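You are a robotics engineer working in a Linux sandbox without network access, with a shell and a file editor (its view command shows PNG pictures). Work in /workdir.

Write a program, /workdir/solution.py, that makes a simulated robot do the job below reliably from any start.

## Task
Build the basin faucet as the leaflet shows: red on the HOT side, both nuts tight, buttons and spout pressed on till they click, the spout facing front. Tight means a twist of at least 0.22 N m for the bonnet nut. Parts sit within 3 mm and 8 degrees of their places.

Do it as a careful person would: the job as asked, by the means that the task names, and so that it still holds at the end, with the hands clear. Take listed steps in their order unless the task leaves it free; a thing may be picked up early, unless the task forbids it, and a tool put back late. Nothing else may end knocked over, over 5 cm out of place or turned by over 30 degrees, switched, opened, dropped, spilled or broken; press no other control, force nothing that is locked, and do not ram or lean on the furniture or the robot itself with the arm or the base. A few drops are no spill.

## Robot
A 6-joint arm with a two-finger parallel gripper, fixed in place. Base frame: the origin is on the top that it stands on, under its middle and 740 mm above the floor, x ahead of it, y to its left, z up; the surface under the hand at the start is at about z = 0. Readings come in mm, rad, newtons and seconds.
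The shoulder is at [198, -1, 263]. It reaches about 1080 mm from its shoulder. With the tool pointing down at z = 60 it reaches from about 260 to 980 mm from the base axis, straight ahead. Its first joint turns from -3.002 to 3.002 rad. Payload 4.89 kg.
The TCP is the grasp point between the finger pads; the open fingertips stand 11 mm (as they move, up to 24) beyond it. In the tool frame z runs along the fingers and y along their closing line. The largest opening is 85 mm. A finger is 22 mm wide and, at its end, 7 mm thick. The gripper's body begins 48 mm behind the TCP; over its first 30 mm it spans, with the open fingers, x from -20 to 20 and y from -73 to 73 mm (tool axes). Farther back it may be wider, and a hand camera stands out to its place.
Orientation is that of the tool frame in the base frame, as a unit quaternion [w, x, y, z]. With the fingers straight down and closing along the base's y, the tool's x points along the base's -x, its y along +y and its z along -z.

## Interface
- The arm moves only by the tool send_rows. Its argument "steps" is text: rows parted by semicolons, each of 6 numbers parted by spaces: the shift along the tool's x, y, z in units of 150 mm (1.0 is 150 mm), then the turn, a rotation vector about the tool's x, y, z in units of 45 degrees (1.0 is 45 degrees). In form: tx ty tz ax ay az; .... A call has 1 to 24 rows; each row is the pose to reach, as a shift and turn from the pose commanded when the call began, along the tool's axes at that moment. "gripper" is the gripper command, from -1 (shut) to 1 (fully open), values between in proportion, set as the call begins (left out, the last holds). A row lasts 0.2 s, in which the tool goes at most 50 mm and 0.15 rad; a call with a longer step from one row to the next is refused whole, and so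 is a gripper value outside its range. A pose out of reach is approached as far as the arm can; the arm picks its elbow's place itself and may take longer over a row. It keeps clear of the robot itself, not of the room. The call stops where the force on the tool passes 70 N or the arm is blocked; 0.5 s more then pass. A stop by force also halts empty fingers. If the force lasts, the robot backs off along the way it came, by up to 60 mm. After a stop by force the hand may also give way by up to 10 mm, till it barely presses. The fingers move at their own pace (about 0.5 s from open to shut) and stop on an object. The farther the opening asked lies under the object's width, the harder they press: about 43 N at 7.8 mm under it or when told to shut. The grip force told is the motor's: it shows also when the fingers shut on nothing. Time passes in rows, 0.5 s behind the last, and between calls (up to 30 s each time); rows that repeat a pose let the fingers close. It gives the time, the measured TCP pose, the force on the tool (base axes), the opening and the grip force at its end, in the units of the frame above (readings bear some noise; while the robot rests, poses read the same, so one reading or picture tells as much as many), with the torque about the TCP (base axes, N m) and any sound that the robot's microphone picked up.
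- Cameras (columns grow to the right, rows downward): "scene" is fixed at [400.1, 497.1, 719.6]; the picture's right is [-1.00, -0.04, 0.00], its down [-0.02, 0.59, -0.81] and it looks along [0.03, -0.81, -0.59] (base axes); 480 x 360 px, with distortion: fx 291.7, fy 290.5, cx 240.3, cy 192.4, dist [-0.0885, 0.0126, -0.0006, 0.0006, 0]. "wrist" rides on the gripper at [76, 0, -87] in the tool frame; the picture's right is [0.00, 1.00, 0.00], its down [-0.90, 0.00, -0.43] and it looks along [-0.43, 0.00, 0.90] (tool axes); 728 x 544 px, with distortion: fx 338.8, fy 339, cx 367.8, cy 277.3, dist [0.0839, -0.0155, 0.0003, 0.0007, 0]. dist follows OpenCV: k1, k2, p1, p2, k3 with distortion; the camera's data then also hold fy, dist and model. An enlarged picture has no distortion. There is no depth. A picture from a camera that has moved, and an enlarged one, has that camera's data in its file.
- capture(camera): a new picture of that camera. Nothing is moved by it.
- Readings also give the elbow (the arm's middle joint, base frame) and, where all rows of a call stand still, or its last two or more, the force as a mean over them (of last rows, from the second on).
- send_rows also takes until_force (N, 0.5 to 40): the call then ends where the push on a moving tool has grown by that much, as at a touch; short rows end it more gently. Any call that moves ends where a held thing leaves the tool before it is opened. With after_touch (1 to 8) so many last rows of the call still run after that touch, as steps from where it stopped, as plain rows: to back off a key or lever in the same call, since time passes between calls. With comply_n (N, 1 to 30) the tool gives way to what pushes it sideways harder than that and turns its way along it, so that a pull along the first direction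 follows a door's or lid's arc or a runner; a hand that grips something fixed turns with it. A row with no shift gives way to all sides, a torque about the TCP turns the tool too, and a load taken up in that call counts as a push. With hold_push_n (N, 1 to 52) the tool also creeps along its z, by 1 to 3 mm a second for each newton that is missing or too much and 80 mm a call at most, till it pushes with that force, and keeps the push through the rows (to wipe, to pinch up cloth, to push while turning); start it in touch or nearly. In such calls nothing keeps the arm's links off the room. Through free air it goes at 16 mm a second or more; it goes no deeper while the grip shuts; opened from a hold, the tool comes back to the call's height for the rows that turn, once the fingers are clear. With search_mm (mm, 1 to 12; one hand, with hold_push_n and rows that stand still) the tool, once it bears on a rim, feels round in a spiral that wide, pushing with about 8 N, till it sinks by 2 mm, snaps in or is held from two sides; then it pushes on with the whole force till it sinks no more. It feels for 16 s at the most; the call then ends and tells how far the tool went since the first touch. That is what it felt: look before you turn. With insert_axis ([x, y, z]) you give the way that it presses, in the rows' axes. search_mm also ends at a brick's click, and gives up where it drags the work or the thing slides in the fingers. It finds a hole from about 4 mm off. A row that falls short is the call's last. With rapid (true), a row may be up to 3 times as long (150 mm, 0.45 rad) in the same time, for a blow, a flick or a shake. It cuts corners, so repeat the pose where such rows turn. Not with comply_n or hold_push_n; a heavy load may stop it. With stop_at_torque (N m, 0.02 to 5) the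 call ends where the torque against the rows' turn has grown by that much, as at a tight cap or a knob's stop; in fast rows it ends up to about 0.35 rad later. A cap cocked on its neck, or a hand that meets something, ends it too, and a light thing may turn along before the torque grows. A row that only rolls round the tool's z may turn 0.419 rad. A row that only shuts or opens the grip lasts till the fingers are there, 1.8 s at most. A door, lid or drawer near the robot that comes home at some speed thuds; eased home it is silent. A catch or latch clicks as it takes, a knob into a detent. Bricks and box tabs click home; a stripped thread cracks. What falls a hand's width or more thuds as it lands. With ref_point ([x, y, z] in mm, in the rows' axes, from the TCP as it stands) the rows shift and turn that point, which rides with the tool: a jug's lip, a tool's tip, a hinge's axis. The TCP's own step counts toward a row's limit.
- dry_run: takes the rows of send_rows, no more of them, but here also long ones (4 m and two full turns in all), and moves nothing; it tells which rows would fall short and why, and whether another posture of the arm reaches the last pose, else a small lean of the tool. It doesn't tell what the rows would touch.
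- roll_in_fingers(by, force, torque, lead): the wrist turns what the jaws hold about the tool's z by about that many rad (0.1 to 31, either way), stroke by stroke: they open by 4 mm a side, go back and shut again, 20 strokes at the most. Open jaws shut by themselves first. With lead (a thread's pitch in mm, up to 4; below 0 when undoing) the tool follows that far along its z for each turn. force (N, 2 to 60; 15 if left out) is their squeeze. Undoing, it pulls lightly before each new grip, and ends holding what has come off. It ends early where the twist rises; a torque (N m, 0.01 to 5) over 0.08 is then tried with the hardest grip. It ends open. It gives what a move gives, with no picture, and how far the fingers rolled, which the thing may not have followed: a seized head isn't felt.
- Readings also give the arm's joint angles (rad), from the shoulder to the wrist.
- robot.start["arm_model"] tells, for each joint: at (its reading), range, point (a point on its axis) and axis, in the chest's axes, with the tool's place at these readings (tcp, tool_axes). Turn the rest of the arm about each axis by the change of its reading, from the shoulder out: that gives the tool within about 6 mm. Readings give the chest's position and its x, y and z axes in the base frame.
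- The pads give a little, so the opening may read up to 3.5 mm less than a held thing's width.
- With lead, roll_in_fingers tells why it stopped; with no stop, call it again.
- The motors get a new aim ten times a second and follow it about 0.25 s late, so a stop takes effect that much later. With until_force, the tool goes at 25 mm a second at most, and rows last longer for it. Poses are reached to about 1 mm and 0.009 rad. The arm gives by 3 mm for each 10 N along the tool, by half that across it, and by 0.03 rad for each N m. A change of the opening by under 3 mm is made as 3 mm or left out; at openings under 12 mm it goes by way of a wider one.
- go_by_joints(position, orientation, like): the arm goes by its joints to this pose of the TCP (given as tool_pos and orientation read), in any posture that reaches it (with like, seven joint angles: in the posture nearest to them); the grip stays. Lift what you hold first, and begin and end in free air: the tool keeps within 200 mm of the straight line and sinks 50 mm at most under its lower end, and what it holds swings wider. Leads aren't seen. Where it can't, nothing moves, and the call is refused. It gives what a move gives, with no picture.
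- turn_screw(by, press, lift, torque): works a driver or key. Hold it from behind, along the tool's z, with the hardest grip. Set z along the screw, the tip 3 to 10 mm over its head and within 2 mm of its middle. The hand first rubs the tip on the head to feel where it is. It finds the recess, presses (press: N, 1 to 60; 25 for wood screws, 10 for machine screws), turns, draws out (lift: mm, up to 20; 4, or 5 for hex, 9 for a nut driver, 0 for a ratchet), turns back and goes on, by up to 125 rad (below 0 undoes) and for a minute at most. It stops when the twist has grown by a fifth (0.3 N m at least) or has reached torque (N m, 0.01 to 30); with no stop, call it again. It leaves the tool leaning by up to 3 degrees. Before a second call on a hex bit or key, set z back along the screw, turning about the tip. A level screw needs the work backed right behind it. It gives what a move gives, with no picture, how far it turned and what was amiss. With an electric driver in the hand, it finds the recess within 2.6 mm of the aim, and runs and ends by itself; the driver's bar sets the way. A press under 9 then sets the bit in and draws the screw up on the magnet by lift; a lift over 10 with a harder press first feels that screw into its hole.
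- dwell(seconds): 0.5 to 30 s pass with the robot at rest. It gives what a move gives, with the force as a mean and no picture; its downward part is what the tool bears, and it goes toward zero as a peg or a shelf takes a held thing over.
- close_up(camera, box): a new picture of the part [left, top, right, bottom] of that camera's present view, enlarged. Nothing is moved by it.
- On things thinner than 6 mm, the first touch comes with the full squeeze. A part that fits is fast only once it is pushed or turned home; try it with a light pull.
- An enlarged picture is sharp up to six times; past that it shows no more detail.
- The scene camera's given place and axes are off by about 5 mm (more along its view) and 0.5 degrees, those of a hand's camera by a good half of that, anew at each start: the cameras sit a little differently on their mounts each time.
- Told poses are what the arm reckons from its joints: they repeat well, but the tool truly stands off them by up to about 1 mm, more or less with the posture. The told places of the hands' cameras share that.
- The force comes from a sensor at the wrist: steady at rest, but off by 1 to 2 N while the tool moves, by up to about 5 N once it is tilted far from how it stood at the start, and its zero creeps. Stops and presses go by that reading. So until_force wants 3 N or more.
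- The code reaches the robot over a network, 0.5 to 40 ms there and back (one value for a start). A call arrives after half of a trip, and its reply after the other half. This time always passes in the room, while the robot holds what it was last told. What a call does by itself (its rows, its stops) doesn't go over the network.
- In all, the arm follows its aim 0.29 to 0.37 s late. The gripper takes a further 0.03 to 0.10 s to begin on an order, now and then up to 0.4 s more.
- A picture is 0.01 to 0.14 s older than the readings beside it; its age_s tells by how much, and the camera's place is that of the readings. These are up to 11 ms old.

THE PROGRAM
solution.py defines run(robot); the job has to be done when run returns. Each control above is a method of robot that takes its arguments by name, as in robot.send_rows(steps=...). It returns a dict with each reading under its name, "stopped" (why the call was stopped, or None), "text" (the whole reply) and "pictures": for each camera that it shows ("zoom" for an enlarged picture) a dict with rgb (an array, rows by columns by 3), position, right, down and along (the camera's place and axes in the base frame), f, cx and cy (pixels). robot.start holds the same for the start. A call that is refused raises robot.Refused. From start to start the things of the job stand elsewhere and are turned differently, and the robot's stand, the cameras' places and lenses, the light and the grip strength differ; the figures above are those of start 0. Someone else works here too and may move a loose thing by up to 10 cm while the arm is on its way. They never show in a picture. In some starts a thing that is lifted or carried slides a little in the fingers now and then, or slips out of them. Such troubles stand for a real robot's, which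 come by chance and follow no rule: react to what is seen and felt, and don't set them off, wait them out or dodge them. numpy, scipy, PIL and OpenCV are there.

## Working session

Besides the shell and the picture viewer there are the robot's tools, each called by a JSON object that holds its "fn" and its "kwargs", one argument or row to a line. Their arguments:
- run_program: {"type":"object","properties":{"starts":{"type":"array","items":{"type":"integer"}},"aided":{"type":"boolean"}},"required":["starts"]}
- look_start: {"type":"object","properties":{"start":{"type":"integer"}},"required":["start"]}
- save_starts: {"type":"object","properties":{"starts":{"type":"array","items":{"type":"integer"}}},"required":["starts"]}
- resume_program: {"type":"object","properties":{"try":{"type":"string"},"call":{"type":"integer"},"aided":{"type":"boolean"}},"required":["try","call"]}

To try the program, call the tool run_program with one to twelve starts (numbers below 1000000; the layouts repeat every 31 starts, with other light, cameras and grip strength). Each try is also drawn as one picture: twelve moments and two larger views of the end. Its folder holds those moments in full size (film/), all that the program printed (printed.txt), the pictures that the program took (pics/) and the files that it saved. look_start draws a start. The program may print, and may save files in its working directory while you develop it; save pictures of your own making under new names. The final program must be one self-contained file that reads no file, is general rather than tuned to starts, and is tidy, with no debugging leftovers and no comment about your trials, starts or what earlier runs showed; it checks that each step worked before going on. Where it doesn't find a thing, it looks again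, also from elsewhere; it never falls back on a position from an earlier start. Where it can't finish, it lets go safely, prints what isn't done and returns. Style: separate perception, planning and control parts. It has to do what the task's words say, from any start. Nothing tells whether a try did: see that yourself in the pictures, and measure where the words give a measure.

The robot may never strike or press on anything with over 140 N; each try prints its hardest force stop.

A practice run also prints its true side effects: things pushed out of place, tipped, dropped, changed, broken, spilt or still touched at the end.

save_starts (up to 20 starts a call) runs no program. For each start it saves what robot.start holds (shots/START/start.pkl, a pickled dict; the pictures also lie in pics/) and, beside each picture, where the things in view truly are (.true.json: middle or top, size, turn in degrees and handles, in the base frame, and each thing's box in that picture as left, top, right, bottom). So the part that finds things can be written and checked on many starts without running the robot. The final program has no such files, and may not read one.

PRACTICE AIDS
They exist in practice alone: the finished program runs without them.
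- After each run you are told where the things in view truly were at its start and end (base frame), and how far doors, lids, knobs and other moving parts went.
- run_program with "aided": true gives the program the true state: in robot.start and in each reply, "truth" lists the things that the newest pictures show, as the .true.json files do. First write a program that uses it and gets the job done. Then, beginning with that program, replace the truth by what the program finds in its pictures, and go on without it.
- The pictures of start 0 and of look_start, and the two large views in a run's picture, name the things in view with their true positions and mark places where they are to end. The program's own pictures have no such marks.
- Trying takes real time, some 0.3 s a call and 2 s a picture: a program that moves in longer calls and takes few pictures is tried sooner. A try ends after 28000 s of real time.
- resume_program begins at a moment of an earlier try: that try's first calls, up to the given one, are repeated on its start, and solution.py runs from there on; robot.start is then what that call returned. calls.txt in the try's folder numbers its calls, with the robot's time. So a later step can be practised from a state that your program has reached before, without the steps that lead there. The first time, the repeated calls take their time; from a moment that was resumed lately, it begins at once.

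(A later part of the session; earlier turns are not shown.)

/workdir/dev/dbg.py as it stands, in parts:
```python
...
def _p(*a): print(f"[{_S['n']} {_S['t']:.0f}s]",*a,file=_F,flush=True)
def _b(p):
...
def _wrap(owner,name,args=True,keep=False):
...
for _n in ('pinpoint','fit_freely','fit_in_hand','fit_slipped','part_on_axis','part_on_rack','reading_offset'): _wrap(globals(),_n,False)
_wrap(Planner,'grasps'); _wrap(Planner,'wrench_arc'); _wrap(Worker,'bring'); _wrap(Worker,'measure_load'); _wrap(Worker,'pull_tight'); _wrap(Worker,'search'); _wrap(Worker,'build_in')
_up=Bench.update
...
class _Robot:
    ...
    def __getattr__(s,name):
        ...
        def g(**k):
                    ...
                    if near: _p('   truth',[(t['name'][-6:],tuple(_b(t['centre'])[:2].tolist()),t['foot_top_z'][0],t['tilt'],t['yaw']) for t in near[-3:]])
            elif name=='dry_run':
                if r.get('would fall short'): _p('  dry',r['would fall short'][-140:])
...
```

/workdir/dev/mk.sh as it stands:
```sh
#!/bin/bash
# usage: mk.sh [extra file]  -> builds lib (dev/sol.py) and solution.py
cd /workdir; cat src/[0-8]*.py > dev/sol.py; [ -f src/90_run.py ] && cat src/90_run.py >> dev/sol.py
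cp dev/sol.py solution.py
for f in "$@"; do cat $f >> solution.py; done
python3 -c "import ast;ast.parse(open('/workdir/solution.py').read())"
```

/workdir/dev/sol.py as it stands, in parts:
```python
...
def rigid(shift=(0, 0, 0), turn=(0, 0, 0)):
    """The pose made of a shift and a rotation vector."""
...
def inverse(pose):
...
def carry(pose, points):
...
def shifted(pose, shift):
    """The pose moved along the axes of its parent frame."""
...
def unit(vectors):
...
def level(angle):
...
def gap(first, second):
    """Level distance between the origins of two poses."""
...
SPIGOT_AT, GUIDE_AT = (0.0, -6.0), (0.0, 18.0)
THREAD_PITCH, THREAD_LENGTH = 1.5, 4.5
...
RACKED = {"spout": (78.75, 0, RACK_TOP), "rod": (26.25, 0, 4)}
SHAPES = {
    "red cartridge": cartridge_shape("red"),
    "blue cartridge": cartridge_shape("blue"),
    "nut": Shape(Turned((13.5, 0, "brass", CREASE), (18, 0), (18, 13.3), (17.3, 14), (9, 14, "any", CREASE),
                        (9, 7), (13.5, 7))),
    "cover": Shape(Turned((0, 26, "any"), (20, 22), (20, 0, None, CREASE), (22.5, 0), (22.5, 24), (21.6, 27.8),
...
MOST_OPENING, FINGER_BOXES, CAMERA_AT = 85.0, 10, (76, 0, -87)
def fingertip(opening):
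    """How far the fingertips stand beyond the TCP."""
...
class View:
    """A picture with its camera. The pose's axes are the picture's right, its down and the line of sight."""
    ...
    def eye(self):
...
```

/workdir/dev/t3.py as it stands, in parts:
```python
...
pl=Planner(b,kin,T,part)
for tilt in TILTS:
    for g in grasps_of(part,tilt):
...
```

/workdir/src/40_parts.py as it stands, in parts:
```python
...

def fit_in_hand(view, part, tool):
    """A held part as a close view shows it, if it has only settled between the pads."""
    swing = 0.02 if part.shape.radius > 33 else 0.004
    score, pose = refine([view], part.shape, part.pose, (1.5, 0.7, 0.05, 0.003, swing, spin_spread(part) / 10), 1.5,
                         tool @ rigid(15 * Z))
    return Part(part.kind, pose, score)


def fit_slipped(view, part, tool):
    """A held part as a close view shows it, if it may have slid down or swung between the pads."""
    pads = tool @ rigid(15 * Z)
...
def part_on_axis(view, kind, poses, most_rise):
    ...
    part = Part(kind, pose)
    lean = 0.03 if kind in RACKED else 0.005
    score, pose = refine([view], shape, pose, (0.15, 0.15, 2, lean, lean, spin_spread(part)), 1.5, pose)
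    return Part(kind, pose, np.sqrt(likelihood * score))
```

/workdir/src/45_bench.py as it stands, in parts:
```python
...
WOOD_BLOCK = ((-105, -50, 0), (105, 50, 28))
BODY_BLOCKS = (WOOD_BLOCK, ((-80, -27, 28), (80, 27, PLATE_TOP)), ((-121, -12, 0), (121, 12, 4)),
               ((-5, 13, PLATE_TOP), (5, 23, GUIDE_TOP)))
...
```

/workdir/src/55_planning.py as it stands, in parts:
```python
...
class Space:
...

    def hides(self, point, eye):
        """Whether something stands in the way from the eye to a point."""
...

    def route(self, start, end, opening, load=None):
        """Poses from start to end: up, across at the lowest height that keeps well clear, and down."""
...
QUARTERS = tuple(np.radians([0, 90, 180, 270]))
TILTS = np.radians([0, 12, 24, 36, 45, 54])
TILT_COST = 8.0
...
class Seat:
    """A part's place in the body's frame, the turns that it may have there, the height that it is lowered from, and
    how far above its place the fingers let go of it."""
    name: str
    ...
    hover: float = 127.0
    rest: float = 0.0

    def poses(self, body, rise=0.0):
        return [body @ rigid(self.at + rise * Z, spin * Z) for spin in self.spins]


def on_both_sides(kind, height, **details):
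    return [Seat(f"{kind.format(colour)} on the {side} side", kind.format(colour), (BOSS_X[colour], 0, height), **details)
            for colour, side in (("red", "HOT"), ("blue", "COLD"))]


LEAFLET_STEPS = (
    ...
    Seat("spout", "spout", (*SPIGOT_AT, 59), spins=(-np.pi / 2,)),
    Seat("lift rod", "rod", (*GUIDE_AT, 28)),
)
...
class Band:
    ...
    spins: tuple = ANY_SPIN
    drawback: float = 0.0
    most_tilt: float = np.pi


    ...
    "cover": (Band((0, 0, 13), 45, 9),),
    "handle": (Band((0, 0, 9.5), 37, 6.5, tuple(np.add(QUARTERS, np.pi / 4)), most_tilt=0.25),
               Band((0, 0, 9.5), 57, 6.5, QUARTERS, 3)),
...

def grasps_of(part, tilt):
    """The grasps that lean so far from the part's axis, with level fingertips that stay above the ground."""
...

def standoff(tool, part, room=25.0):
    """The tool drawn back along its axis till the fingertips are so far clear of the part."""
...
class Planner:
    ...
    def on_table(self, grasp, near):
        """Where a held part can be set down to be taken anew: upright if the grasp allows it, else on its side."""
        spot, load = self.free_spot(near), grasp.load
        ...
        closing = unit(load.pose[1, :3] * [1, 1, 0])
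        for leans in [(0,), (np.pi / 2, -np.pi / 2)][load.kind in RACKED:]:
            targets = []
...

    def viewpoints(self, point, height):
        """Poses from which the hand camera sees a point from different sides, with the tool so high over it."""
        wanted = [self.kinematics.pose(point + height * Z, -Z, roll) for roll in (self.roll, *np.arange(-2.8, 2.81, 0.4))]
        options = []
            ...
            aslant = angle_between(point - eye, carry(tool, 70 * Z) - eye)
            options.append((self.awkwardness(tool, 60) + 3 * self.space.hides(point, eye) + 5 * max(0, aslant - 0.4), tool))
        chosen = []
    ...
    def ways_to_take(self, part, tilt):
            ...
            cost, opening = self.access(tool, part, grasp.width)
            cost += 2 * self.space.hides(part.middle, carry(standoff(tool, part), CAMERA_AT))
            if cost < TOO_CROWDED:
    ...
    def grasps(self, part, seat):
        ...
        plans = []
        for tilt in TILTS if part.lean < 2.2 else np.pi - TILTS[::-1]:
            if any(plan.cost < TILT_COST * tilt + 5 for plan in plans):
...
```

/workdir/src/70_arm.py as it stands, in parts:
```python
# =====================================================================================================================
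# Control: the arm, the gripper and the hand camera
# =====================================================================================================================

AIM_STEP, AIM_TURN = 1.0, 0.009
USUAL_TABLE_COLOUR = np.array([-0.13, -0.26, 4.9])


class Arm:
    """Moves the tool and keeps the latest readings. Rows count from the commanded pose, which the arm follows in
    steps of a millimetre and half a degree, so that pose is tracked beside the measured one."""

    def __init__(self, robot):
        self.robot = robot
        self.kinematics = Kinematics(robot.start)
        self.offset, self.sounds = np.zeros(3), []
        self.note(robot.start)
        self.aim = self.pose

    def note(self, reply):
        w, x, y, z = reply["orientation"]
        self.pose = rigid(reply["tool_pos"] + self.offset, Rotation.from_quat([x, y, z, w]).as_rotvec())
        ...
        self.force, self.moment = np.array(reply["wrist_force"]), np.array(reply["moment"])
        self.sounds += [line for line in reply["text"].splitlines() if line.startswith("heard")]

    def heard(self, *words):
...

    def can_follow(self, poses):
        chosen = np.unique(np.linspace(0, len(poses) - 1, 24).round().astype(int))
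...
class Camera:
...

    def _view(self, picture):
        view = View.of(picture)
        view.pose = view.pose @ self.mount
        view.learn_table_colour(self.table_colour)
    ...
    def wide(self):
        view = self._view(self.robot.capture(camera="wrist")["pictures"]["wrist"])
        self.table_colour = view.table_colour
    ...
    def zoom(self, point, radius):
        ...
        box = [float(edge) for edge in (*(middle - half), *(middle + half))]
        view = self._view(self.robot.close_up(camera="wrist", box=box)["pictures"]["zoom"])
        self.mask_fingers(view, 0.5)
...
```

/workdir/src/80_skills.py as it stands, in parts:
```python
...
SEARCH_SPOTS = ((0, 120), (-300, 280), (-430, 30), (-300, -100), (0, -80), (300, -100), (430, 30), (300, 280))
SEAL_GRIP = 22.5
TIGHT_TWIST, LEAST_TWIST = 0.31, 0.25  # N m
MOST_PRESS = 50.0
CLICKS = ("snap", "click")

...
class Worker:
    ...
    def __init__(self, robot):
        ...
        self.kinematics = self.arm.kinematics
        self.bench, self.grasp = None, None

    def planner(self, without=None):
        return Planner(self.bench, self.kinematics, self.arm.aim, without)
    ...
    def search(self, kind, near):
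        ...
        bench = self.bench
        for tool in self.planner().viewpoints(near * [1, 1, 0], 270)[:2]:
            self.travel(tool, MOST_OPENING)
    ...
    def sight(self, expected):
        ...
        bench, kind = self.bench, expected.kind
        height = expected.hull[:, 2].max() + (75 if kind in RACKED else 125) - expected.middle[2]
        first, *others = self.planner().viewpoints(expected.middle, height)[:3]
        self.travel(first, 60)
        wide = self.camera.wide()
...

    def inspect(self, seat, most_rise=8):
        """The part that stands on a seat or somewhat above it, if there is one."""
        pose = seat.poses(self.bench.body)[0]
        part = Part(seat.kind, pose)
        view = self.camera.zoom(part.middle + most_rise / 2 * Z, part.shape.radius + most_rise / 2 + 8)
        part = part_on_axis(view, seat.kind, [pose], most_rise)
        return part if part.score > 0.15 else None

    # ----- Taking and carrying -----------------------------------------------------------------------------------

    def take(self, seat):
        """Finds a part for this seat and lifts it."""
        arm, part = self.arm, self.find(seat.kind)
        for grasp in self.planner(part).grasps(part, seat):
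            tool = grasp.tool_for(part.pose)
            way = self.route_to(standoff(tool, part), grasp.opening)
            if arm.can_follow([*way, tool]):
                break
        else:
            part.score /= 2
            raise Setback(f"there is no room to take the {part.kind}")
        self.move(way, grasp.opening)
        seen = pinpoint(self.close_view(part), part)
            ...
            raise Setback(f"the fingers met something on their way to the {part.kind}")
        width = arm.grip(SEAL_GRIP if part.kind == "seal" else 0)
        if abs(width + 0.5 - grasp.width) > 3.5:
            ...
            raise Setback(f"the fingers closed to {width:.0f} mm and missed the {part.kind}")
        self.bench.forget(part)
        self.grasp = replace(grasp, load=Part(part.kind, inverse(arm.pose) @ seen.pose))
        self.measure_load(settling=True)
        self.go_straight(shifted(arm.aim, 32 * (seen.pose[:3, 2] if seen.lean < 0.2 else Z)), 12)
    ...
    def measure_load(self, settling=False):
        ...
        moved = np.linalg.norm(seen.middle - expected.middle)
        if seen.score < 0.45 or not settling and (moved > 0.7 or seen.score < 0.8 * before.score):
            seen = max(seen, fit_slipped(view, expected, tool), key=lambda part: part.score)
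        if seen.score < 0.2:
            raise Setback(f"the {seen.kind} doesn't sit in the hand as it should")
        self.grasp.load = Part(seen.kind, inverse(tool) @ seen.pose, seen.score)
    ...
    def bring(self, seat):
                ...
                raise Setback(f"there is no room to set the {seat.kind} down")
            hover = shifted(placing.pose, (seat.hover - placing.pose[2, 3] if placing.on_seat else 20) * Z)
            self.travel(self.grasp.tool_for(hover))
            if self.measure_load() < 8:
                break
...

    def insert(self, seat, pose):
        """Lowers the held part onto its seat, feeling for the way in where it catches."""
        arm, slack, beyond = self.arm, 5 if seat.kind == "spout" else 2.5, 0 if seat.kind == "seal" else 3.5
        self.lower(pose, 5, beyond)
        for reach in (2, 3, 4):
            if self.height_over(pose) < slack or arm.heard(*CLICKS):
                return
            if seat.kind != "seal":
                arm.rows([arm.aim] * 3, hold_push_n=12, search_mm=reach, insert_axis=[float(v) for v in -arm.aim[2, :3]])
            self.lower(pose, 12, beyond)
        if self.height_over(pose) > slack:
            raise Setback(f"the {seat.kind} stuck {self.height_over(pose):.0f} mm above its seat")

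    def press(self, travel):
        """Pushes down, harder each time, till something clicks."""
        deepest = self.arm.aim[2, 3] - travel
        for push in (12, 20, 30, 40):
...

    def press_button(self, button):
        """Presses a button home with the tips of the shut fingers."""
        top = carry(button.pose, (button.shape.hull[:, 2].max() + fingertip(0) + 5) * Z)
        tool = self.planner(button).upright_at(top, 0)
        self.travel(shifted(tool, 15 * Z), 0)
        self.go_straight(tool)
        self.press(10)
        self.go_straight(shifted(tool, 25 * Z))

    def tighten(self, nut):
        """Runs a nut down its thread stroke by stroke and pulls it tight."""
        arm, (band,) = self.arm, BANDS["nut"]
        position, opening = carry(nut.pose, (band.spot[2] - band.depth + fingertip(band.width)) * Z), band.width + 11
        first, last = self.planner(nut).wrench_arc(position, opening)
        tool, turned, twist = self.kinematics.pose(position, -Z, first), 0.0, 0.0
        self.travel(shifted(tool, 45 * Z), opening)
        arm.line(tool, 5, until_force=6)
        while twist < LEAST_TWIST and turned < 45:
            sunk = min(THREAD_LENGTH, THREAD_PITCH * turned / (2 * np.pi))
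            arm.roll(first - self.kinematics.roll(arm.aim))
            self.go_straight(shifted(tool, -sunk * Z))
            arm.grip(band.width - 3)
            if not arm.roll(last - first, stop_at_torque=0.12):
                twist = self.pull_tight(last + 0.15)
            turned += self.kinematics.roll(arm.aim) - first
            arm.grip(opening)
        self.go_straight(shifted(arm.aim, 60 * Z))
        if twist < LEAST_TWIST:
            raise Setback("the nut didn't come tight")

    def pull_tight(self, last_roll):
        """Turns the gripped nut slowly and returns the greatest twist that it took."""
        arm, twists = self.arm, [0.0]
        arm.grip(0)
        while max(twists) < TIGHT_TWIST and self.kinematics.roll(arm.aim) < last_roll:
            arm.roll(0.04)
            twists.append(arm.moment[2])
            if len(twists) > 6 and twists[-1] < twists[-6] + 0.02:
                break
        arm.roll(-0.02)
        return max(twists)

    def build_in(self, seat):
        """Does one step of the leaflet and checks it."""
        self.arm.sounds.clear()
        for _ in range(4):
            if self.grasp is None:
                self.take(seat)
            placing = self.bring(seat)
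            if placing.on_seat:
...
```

View /workdir/v/a.png

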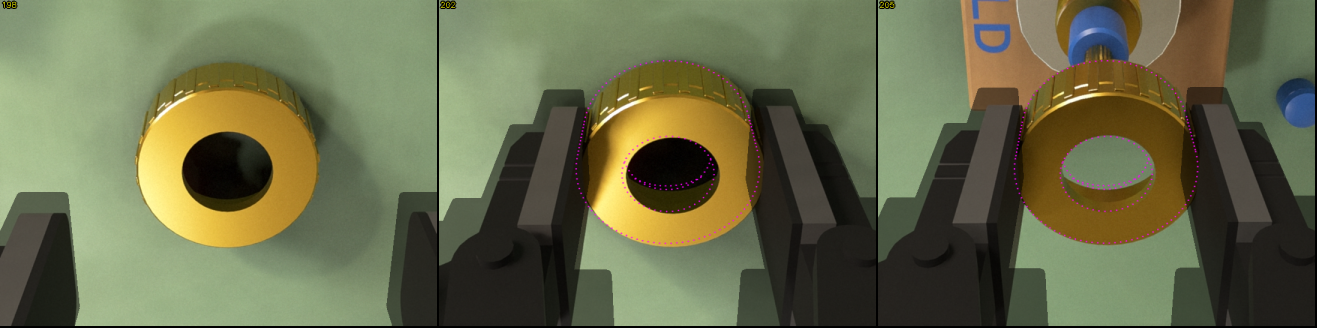

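```bash
cd /workdir && cat > dev/p1.py <<'E'
import re
def sub(path,old,new,count=1):
    s=open(path).read()
    assert s.count(old)>=1,(path,old[:60])
    assert count!=1 or s.count(old)==1,('ambiguous',path,old[:60])
    open(path,'w').write(s.replace(old,new))
def between(path,start,end,new):
    s=open(path).read(); i=s.index(start); j=s.index(end,i) if end else len(s)
    open(path,'w').write(s[:i]+new+s[j:])
E
cat > dev/p2.py <<'E'
from p1 import *
P='/workdir/src/'
between(P+'40_parts.py','def fit_in_hand','def fit_slipped','''def fit_in_hand(view, part, tool):
    """A held part as a close view shows it, if it has only settled between the pads."""
    spreads = (1.5, 0.7, 0.05, 0.003, 0.02 if part.shape.radius > 33 else 0.004, spin_spread(part) / 10)
    fits = [refine([view], part.shape, shifted(part.pose, aside * tool[:3, 0]), spreads, 1.2, tool @ rigid(15 * Z))
            for aside in (0, -1.5, 1.5)]
    score, pose = max(fits, key=lambda fit: fit[0])
    return Part(part.kind, pose, score)


''')
sub(P+'40_parts.py','''    lean = 0.03 if kind in RACKED else 0.005
    score, pose = refine([view], shape, pose, (0.15, 0.15, 2, lean, lean, spin_spread(part)), 1.5, pose)
''','''    lean = 0.03 if kind in RACKED else 0.005
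    score, pose = refine([view], shape, pose, (0.15, 0.15, 2, lean, lean, spin_spread(part)), 1.5, pose)
''')
sub(P+'45_bench.py','((-121, -12, 0), (121, 12, 4))','((-126, -14, 0), (126, 14, 8))')
sub(P+'55_planning.py','TILTS = np.radians([0, 12, 24, 36, 45, 54])','TILTS = np.radians([0, 12, 24, 36, 45, 54, 72, 90, 108, 126, 135, 144, 162, 180])')
sub(P+'55_planning.py','''    drawback: float = 0.0
    most_tilt: float = np.pi
''','''    drawback: float = 0.0
''')
sub(P+'55_planning.py',', tuple(np.add(QUARTERS, np.pi / 4)), most_tilt=0.25),',', tuple(np.add(QUARTERS, np.pi / 4))),')
between(P+'55_planning.py','def grasps_of','def standoff','''def width_between_pads(load, tip):
    x, y, z = load.hull.T
    return 2 * np.abs(y[(np.abs(x) < 11) & (z < tip) & (z > tip - 37)]).max(initial=0)


def grasps_of(part, tilt):
    """The grasps that lean so far from the part's axis, with level fingertips that stay above the ground."""
    ground = part.hull[:, 2].min()
    for band in BANDS[part.kind]:
        tip = fingertip(band.width)
        for spin, lean, aside in product(band.spins, {tilt, -tilt}, (0, 6, -6) if tilt else (0,)):
            pose = rigid(band.spot, spin * Z) @ rigid(turn=lean * Y) @ UPSIDE_DOWN
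            rise_x, rise_y, rise_z, height = (part.pose @ pose)[2]
            if rise_z < -STEEP and abs(rise_y) < 0.2:
                spare = height - ground - 1.8 + aside * rise_x - 11 * abs(rise_x) - (band.width / 2 + 7) * abs(rise_y)
                depth = min(band.depth, spare / -rise_z)
                load = Part(part.kind, inverse(pose @ rigid((aside, 0, depth - tip))))
                if depth > 1 and abs(width_between_pads(load, tip) - band.width) < 2.5:
                    cost = band.drawback + TILT_COST * tilt + 2 * (1 - depth / band.depth) + abs(aside) / 12
                    yield Grasp(load, band.width, cost, part.kind in RACKED or tilt == band.drawback == 0)


''')
sub(P+'55_planning.py','''        """Where a held part can be set down to be taken anew: upright if the grasp allows it, else on its side."""''','''        """Where a held part can be set down to be taken anew, as nearly upright as the grasp allows."""''')
sub(P+'55_planning.py','[(0,), (np.pi / 2, -np.pi / 2)][load.kind in RACKED:]','[(0,), (np.pi / 2, -np.pi / 2), (np.pi,)][load.kind in RACKED:]')
sub(P+'55_planning.py','for tilt in TILTS if part.lean < 2.2 else np.pi - TILTS[::-1]:','for tilt in TILTS:')
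sub(P+'55_planning.py','''    """A part's place in the body's frame, the turns that it may have there, the height that it is lowered from, and
    how far above its place the fingers let go of it."""''','''    """A part's place in the body's frame, the turns that it may have there, the height that it is lowered from, how
    far above its place the fingers let go of it, and how far its play lets it lean."""''')
sub(P+'55_planning.py','''    rest: float = 0.0

    def poses(self, body, rise=0.0):
        return [body @ rigid(self.at + rise * Z, spin * Z) for spin in self.spins]
''','''    rest: float = 0.0
    play: float = 0.0

    def poses(self, body, rise=0.0):
        return [body @ rigid(self.at + rise * Z, spin * Z) for spin in self.spins]

    def stances(self, body):
        """The ways in which the part may stand there."""
        pose = self.poses(body)[0]
        return [pose] + [pose @ rigid(turn=self.play * level(way)) for way in ANY_SPIN[::2] if self.play]
''')
sub(P+'55_planning.py','Seat("lift rod", "rod", (*GUIDE_AT, 28)),','Seat("lift rod", "rod", (*GUIDE_AT, 28), play=0.07),')
between(P+'55_planning.py','    def hides(self, point, eye):','    def route','''    def hidden(self, part, eye):
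        """The share of a part that other things hide from the eye."""
        points = part.hull[::max(1, len(part.hull) // 40)]
        others = self.points[np.linalg.norm(np.cross(self.points - eye, unit(part.middle - eye)), axis=1) < part.shape.radius + 5]
        along = (others - eye) @ unit(points - eye).T
        aside = ((others - eye) ** 2).sum(1)[:, None] - along ** 2
        return float(((aside < 3.5 ** 2) & (along > 0) & (along < np.linalg.norm(points - eye, axis=1) - 8)).any(0).mean())

''')
sub(P+'55_planning.py','''    def viewpoints(self, point, height):
        """Poses from which the hand camera sees a point from different sides, with the tool so high over it."""
''','''    def viewpoints(self, part, clearance):
        """Poses from which the hand camera sees a part from different sides, with the tool so high over its top."""
        point, height = part.middle, part.hull[:, 2].max() + clearance - part.middle[2]
''')
sub(P+'55_planning.py','3 * self.space.hides(point, eye)','5 * self.space.hidden(part, eye)')
sub(P+'55_planning.py','2 * self.space.hides(part.middle, carry(standoff(tool, part), CAMERA_AT))','3 * self.space.hidden(part, carry(standoff(tool, part), CAMERA_AT))')
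sub(P+'70_arm.py','''        self.sounds += [line for line in reply["text"].splitlines() if line.startswith("heard")]
''','''        self.listen(reply)

    def listen(self, reply):
        self.sounds += [line for line in reply["text"].splitlines() if line.startswith("heard")]
''')
sub(P+'70_arm.py','''    def _view(self, picture):
        view = View.of(picture)
''','''    def _view(self, reply, name):
        self.arm.listen(reply)
        view = View.of(reply["pictures"][name])
''')
sub(P+'70_arm.py','self._view(self.robot.capture(camera="wrist")["pictures"]["wrist"])','self._view(self.robot.capture(camera="wrist"), "wrist")')
sub(P+'70_arm.py','self._view(self.robot.close_up(camera="wrist", box=box)["pictures"]["zoom"])','self._view(self.robot.close_up(camera="wrist", box=box), "zoom")')
sub(P+'70_arm.py','''    def can_follow(''','''    def pinch(self, opening):
        """Closes on something soft to about this opening, which the fingers only hit from near by."""
        asked = opening
        for _ in range(4):
            self.grip(opening + 6)
            miss = self.grip(asked) - opening
            if abs(miss) < 0.7:
                break
            asked -= 0.7 * np.clip(miss, -1.5, 1.5)
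        return self.opening

    def can_follow(''')
S=P+'80_skills.py'
sub(S,'SEAL_GRIP = 22.5\nTIGHT_TWIST, LEAST_TWIST = 0.31, 0.25  # N m','SEAL_GRIP = 23.0\nTIGHT_TWIST, LEAST_TWIST = 0.28, 0.24  # N m\nATTEMPTS = 7')
sub(S,'''        self.bench, self.grasp = None, None
''','''        self.bench, self.grasp = None, None
        self.failed_grasps, self.been_to_seat = 0, False
''')
sub(S,'self.planner().viewpoints(near * [1, 1, 0], 270)[:2]','self.planner().viewpoints(Part("nut", rigid(near * [1, 1, 0])), 260)[:2]')
sub(S,'''        height = expected.hull[:, 2].max() + (75 if kind in RACKED else 125) - expected.middle[2]
        first, *others = self.planner().viewpoints(expected.middle, height)[:3]
''','''        first, *others = self.planner(expected).viewpoints(expected, 75 if kind in RACKED else 125)[:3]
''')
between(S,'    def inspect(','    # ----- Taking','''    def inspect(self, seat, most_rise=8):
        """The part that stands on a seat or up to so far above it, if there is one; looks from up to four sides."""
        stances = seat.stances(self.bench.body)
        expected, seen = Part(seat.kind, shifted(stances[0], most_rise / 2 * Z)), []
        planner = self.planner()
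        tools = planner.viewpoints(expected, 60)[:3]
        if gap(self.arm.pose, stances[0]) < 30 and planner.space.hidden(expected, carry(self.arm.pose, CAMERA_AT)) < 0.4:
            tools.insert(0, None)
        for tool in tools:
            if tool is not None:
                self.travel(tool, 60)
            view = self.camera.zoom(expected.middle, expected.shape.radius + most_rise / 2 + 8)
            seen.append(part_on_axis(view, seat.kind, stances, most_rise))
            if seen[-1].score > 0.45:
                break
        part = max(seen, key=lambda part: part.score)
        return part if part.score > 0.3 else None

''')
between(S,'    def take(self, seat):','        self.move(way, grasp.opening)','''    def take(self, part, seat):
        """Grips a part and lifts it. Each failure brings another grasp to the fore."""
        arm, grasps = self.arm, self.planner(part).grasps(part, seat)
        first = self.failed_grasps % max(1, len(grasps))
        self.failed_grasps += 1
        for grasp in grasps[first:] + grasps[:first]:
            tool = grasp.tool_for(part.pose)
            way = self.route_to(standoff(tool, part), grasp.opening)
            if arm.can_follow([*way, tool]):
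                break
        else:
            part.score /= 2
            raise Setback(f"there is no room to take the {part.kind}")
''')
sub(S,'''width = arm.grip(SEAL_GRIP if part.kind == "seal" else 0)''','''width = arm.pinch(SEAL_GRIP) if part.kind == "seal" else arm.grip(0)''')
sub(S,'''        self.bench.forget(part)
        self.grasp = replace(grasp, load=Part(part.kind, inverse(arm.pose) @ seen.pose))
''','''        self.bench.forget(part)
        self.grasp, self.failed_grasps = replace(grasp, load=Part(part.kind, inverse(arm.pose) @ seen.pose)), 0
''')
sub(S,'''        if seen.score < 0.45 or not settling and (moved > 0.7 or seen.score < 0.8 * before.score):
            seen = max(seen, fit_slipped(view, expected, tool), key=lambda part: part.score)
''','''        if seen.score < 0.45 or not settling and (moved > 0.7 or seen.score < 0.8 * before.score):
            slipped = fit_slipped(view, expected, tool)
            seen = slipped if slipped.score > seen.score + 0.08 else seen
''')
between(S,'    def insert(','    def press(self','''    def insert(self, seat, pose):
        """Lowers the held part onto its seat, feeling for the way in where it catches."""
        arm, slack = self.arm, 5 if seat.kind == "spout" else 2.5
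        if seat.kind == "seal":
            return self.lower(pose, 5, 0)
        self.lower(pose, 5)
        for reach in (0, 2, 3, 4):
            if self.height_over(pose) < slack or arm.heard(*CLICKS):
                return
            if reach:
                arm.rows([arm.aim] * 3, hold_push_n=12, search_mm=reach, insert_axis=[float(v) for v in -arm.aim[2, :3]])
            self.lower(pose, 12 if reach else 7)
        if self.height_over(pose) > slack:
            raise Setback(f"the {seat.kind} stuck {self.height_over(pose):.0f} mm above its seat")

''')
between(S,'    def press_button(','    def tighten','''    def press_button(self, button):
        """Presses a button home with the tips of the shut fingers."""
        top = carry(button.pose, (button.shape.hull[:, 2].max() + fingertip(0) + 5) * Z)
        tool = self.planner(button).upright_at(top, 0)
        self.travel(shifted(tool, 15 * Z), 0)
        self.go_straight(tool)
        self.press(10)
        self.go_straight(shifted(tool, 25 * Z))

    def push_seal_down(self, seat):
        """Runs the fingertips down both sides of the spigot."""
        top = carry(self.bench.body, seat.at + (SHAPES["seal"].hull[:, 2].max() + fingertip(19)) * Z)
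        tool = self.planner().upright_at(top, 19)
        self.travel(shifted(tool, 35 * Z), 19)
        self.arm.line(tool, 3, until_force=8)
        self.go_straight(shifted(tool, 45 * Z), 10)

''')
between(S,'    def tighten(',None,'''    def tighten(self, nut):
        """Runs a nut down its thread stroke by stroke and pulls it tight."""
        arm, (band,) = self.arm, BANDS["nut"]
        position, opening = carry(nut.pose, (band.spot[2] - band.depth + fingertip(band.width)) * Z), band.width + 11
        first, last = self.planner(nut).wrench_arc(position, opening)
        tool, turned, twist = self.kinematics.pose(position, -Z, first), 0.0, 0.0
        whole_way = 2 * np.pi * THREAD_LENGTH / THREAD_PITCH
        self.travel(shifted(tool, 45 * Z), opening)
        arm.line(tool, 5, until_force=6)
        while twist < LEAST_TWIST and turned < 2 * whole_way:
            arm.roll(first - self.kinematics.roll(arm.aim))
            self.go_straight(shifted(tool, -THREAD_LENGTH * min(1, turned / whole_way) * Z))
            if abs(arm.grip(band.width - 3) + 0.5 - band.width) > 2:
                arm.grip(opening)
                break
            ran_freely = arm.roll(last - first - 0.15, stop_at_torque=0.15)
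            if not ran_freely or turned > whole_way:
                twist = self.pull_tight(last + 0.1)
            turned += max(0.5, self.kinematics.roll(arm.aim) - first)
            arm.grip(opening)
        self.go_straight(shifted(arm.aim, 60 * Z))
        if twist < LEAST_TWIST:
            raise Setback("the nut didn't come tight")

    def pull_tight(self, last_roll):
        """Turns the nut in small steps with a firm grip and returns the twist that it bore in the last two."""
        arm, twists = self.arm, [0.0, 0.0]
        arm.grip(0)
        while min(twists[-2:]) < TIGHT_TWIST and self.kinematics.roll(arm.aim) < last_roll:
            arm.roll(0.018 if twists[-1] > 0.12 else 0.036)
            twists.append(arm.moment[2])
            if len(twists) > 9 and max(twists[-3:]) < max(twists[:-3]) + 0.02:
                break
        return min(twists[-2:])

    def put_on(self, seat, part):
        """Takes a part to its seat, by way of the table if it has to be gripped anew."""
        for _ in range(5):
            if self.grasp is None:
                self.take(part or self.find(seat.kind), seat)
            placing, part = self.bring(seat), None
            if placing.on_seat:
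                break
            self.lower(placing.pose, 4)
            self.bench.loose.append(self.release(placing.opening))
        else:
            raise Setback(f"the {seat.kind} couldn't be taken in a way to fit it")
        self.insert(seat, placing.pose)
        if seat.kind == "spout":
            self.press(22)
        self.release(placing.opening)

    def make_fast(self, seat):
        """Sees to it that the part on a seat is home, tight or clicked in."""
        part = self.inspect(seat)
        if seat.kind == "seal" and (part is None or self.rise(part, seat) > MOST_RISE):
            self.push_seal_down(seat)
            part = self.inspect(seat)
        if part is None or self.rise(part, seat) > seat.rest + MOST_RISE:
            raise Setback(f"the {seat.kind} isn't down on its seat")
        if seat.kind == "nut":
            self.tighten(part)
            part = self.inspect(seat)
        elif "button" in seat.kind and not self.arm.heard(*CLICKS):
            self.press_button(part)
            part = self.inspect(seat)
        if part is None or self.rise(part, seat) > MOST_RISE:
            raise Setback(f"the {seat.kind} isn't home")
        if seat.kind in SNAP_FITS and not self.arm.heard(*CLICKS):
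            raise Setback(f"the {seat.kind} didn't click")

    def rise(self, part, seat):
        return carry(inverse(self.bench.body), part.pose[:3, 3])[2] - seat.at[2]

    def build_in(self, seat):
        """Does one step of the leaflet. After a setback it goes on from what it then finds."""
        self.arm.sounds.clear()
        self.failed_grasps, self.been_to_seat = 0, False
        for _ in range(ATTEMPTS):
            try:
                there = self.inspect(seat, 30) if self.been_to_seat and self.grasp is None else None
                if there is None or self.rise(there, seat) > seat.rest + MOST_RISE and seat.kind != "seal":
                    self.put_on(seat, there)
                self.make_fast(seat)
                self.bench.fitted.append(Part(seat.kind, seat.poses(self.bench.body)[0]))
                return
            except Setback as setback:
                print(f"{seat.name}: {setback}")
                self.recover()
        raise Setback(f"the {seat.name} failed {ATTEMPTS} times")

    def recover(self):
        """Gets the hand clear after a setback, and finds out whether it still holds its part."""
        arm = self.arm
        arm.shift(40 * Z, 10)
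        if self.grasp is not None and (abs(arm.opening + 0.5 - self.grasp.width) > 3.5 or not self.sees_load()):
            self.grasp = None

    def sees_load(self):
        try:
            self.measure_load()
        except Setback:
            return False
        return True

    def let_go(self):
        """Sets down what the hand still holds and takes the hand clear of the work."""
        if self.grasp is not None:
            placing = self.planner().on_table(self.grasp, self.held().middle)
            if placing is not None:
                self.travel(self.grasp.tool_for(shifted(placing.pose, 20 * Z)))
                self.lower(placing.pose, 4)
                self.release(placing.opening)
        self.arm.line(self.kinematics.within_reach(shifted(self.arm.aim, (HIGH - self.arm.aim[2, 3]) * Z)))


''')
sub(S,'CLICKS = ("snap", "click")','MOST_RISE = 2.8\nCLICKS, SNAP_FITS = ("snap", "click"), ("red button", "blue button", "spout")')
sub(S,'''            hover = shifted(placing.pose, (seat.hover - placing.pose[2, 3] if placing.on_seat else 20) * Z)
''','''            hover = shifted(placing.pose, (seat.hover - placing.pose[2, 3] if placing.on_seat else 20) * Z)
            self.been_to_seat |= placing.on_seat
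''')
open(P+'90_run.py','w').write('''# =====================================================================================================================
# The job
# =====================================================================================================================


def run(robot):
    worker, to_do = Worker(robot), list(LEAFLET_STEPS)
    try:
        worker.find_bench()
        worker.survey()
        while to_do:
            worker.build_in(to_do[0])
            to_do.pop(0)
    except (Setback, robot.Refused) as trouble:
        print(f"Giving up: {trouble}.")
    try:
        worker.let_go()
    except (Setback, robot.Refused) as trouble:
        print(f"The hand couldn't be taken clear: {trouble}.")
    print("Not done: " + ", ".join(seat.name for seat in to_do) + "." if to_do else "The faucet is built.")
''')
E
cd dev && python3 p2.py && cd .. && dev/mk.sh dev/dbg.py && cat dev/plan_test.py && cd dev && python3 plan_test.py 015_start26 015_start7 2>&1 | cut -c1-220
```

```text
import sys; sys.path.insert(0,'/workdir/dev')
from p import *
NAMES={'valve cartridge':'red cartridge','trim cover':'cover','cross handle':'handle','spout seal':'seal','bonnet nut':'nut','index button':'red button'}
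for run in sys.argv[1:]:
    st,log=L(run); body=st['body']; kin=Kinematics(st['start0']); b=Bench(body); views=[]
    for t,r,p in log:
        if t!='survey': continue
        v=V(p,st); v.learn_table_colour(DEF); T=toolpose(r)
        for bx in hand_boxes(r['width'])[:10]: v.cover(carry(T,box_corners(bx)),2)
        views.append(v)
    t0=time.time(); b.leaflet=find_leaflet(views,body); b.update_rack(views,body[:3,3],560); print(run,'large',time.time()-t0)
    for v in views: b.update(v,v.eye,520)
    print(time.time()-t0,[(p.kind,round(p.score,2),round(np.degrees(p.lean))) for p in b.loose])
    for seat in LEAFLET_STEPS:
        part=b.candidates(seat.kind)[0]; t0=time.time()
        gs=Planner(b,kin,T,part).grasps(part,seat); t1=time.time(); b.forget(part)
        if gs:
            g=gs[0]; pl=Planner(b,kin,T).placing(g,seat,part.middle)
            tool=g.tool_for(part.pose); way=Planner(b,kin,T).space.route(shifted(tool,32*Z),g.tool_for(shifted(pl.pose,(seat.hover-seat.at[2] if pl.on_seat else 20)*Z)),g.width,g.load)
            print(f"{seat.name:32s} {t1-t0:.1f}s {time.time()-t1:.1f}s cost {g.cost:.1f} tilt {np.degrees(np.pi-g.load.lean):.0f} open {g.opening} w {g.width} place {pl.cost:.1f} {pl.on_seat} {pl.opening} rows {len(way)} top {max(p[2,3] for p in way):.0f}")
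        else: print(seat.name,'NONE',t1-t0)
        b.fitted.append(Part(seat.kind,seat.poses(body)[0]))
Traceback (most recent call last):
  File "/workdir/dev/plan_test.py", line 5, in <module>
    st,log=L(run); body=st['body']; kin=Kinematics(st['start0']); b=Bench(body); views=[]
           ~^^^^^
  File "/workdir/dev/p.py", line 4, in L
    st=pickle.load(open(f'runs/{run}/state.pkl','rb')); log=pickle.load(open(f'runs/{run}/log.pkl','rb')); return st,log
                   ~~~~^^^^^^^^^^^^^^^^^^^^^^^^^^^^^^
FileNotFoundError: [Errno 2] No such file or directory: 'runs/015_start26/state.pkl'
```

```bash
cd /workdir && python3 dev/plan_test.py 015_start26 015_start7 2>&1 | cut -c1-220
```

```text
015_start26 large 6.7912702560424805
11.379393100738525 [('blue button', 0.83, 0), ('handle', 0.8, 0), ('nut', 0.77, 0), ('handle', 0.77, 0), ('red button', 0.72, 0), ('cover', 0.7, 0), ('seal', 0.69, 0), ('nut', 0.57, 0), ('cover', 0.56, 0), ('blue cartrid
red cartridge on the HOT side    0.8s 0.2s cost 0.3 tilt 0 open 35 w 17 place 0.3 True 35 rows 15 top 137
blue cartridge on the COLD side  1.6s 0.3s cost 46.9 tilt 108 open 36 w 18 place 27.8 False 36 rows 22 top 114
nut on the HOT side              1.0s 0.3s cost 1.4 tilt 0 open 54 w 36 place 0.3 True 54 rows 12 top 157
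nut on the COLD side             0.8s 0.2s cost 1.4 tilt 0 open 54 w 36 place 0.3 True 54 rows 15 top 157
cover on the HOT side            0.8s 0.2s cost 1.5 tilt 0 open 63 w 45 place 1.3 True 63 rows 16 top 153
cover on the COLD side           0.8s 0.2s cost 1.5 tilt 0 open 63 w 45 place 1.3 True 63 rows 10 top 153
handle on the HOT side           0.4s 0.1s cost 1.0 tilt 0 open 55 w 37 place 0.3 True 55 rows 15 top 153
handle on the COLD side          0.4s 0.1s cost 1.0 tilt 0 open 55 w 37 place 0.3 True 55 rows 14 top 153
red button on the HOT side       0.7s 0.2s cost 1.4 tilt 0 open 36 w 18 place 0.3 True 36 rows 22 top 156
blue button on the COLD side     0.8s 0.2s cost 1.4 tilt 0 open 36 w 18 place 0.3 True 36 rows 11 top 156
spout seal                       0.9s 0.2s cost 2.3 tilt 0 open 43 w 25 place 1.0 True 43 rows 12 top 158
spout                            0.1s 0.1s cost 0.3 tilt 0 open 34 w 16 place 0.3 True 34 rows 29 top 245
lift rod                         0.5s 0.1s cost 3.3 tilt 0 open 31 w 13 place 2.9 True 31 rows 16 top 297
015_start7 large 7.493910074234009
10.7836275100708 [('handle', 0.81, 0), ('handle', 0.78, 0), ('nut', 0.78, 0), ('nut', 0.77, 0), ('blue button', 0.71, 0), ('red button', 0.66, 0), ('cover', 0.66, 0), ('red cartridge', 0.64, 0), ('cover', 0.61, 0), ('sea
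red cartridge on the HOT side    0.7s 0.2s cost 0.3 tilt 0 open 35 w 17 place 0.3 True 35 rows 11 top 138
blue cartridge on the COLD side  4.3s 0.4s cost 11.8 tilt 12 open 35 w 17 place 10.1 False 35 rows 22 top 237
nut on the HOT side              0.8s 0.2s cost 1.4 tilt 0 open 54 w 36 place 0.3 True 54 rows 11 top 157
nut on the COLD side             0.8s 0.2s cost 1.4 tilt 0 open 54 w 36 place 0.3 True 54 rows 14 top 157
cover on the HOT side            0.8s 0.2s cost 1.8 tilt 0 open 63 w 45 place 1.3 True 63 rows 10 top 153
cover on the COLD side           0.7s 0.2s cost 1.5 tilt 0 open 63 w 45 place 1.2 True 63 rows 12 top 153
handle on the HOT side           3.4s 0.2s cost 14.9 tilt 12 open 55 w 37 place 11.6 False 55 rows 13 top 59
handle on the COLD side          0.4s 0.1s cost 1.0 tilt 0 open 55 w 37 place 0.3 True 55 rows 15 top 153
red button on the HOT side       0.8s 0.2s cost 1.4 tilt 0 open 36 w 18 place 0.3 True 36 rows 13 top 156
blue button on the COLD side     0.8s 0.2s cost 1.5 tilt 0 open 36 w 18 place 0.3 True 36 rows 12 top 156
spout seal                       0.8s 0.2s cost 2.3 tilt 0 open 43 w 25 place 1.0 True 43 rows 18 top 158
spout                            0.1s 0.1s cost 0.3 tilt 0 open 34 w 16 place 0.3 True 34 rows 32 top 245
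lift rod                         0.5s 0.1s cost 3.3 tilt 0 open 31 w 13 place 2.9 True 31 rows 14 top 297
```

```bash
cd /workdir && cat > dev/p3.py <<'E'
from p1 import *
D='/workdir/dev/dbg.py'
sub(D,"_wrap(Worker,'build_in')","_wrap(Worker,'build_in'); _wrap(Worker,'inspect'); _wrap(Arm,'pinch'); _wrap(Worker,'push_seal_down')")
sub(D,"            elif name=='dry_run':","""                    odd=[t for t in r['truth'] if name=='capture' and t['tilt']>5 and t['name']!='leaflet']
                    if odd: _p('   odd',[(t['name'][-6:],tuple(_b(t['centre'])[:2].tolist()),t['foot_top_z'],t['tilt'],t['yaw']) for t in odd])
            elif name=='dry_run':""")
E
cd dev && python3 p3.py && cd .. && dev/mk.sh dev/dbg.py
```

```text
(no output)
```

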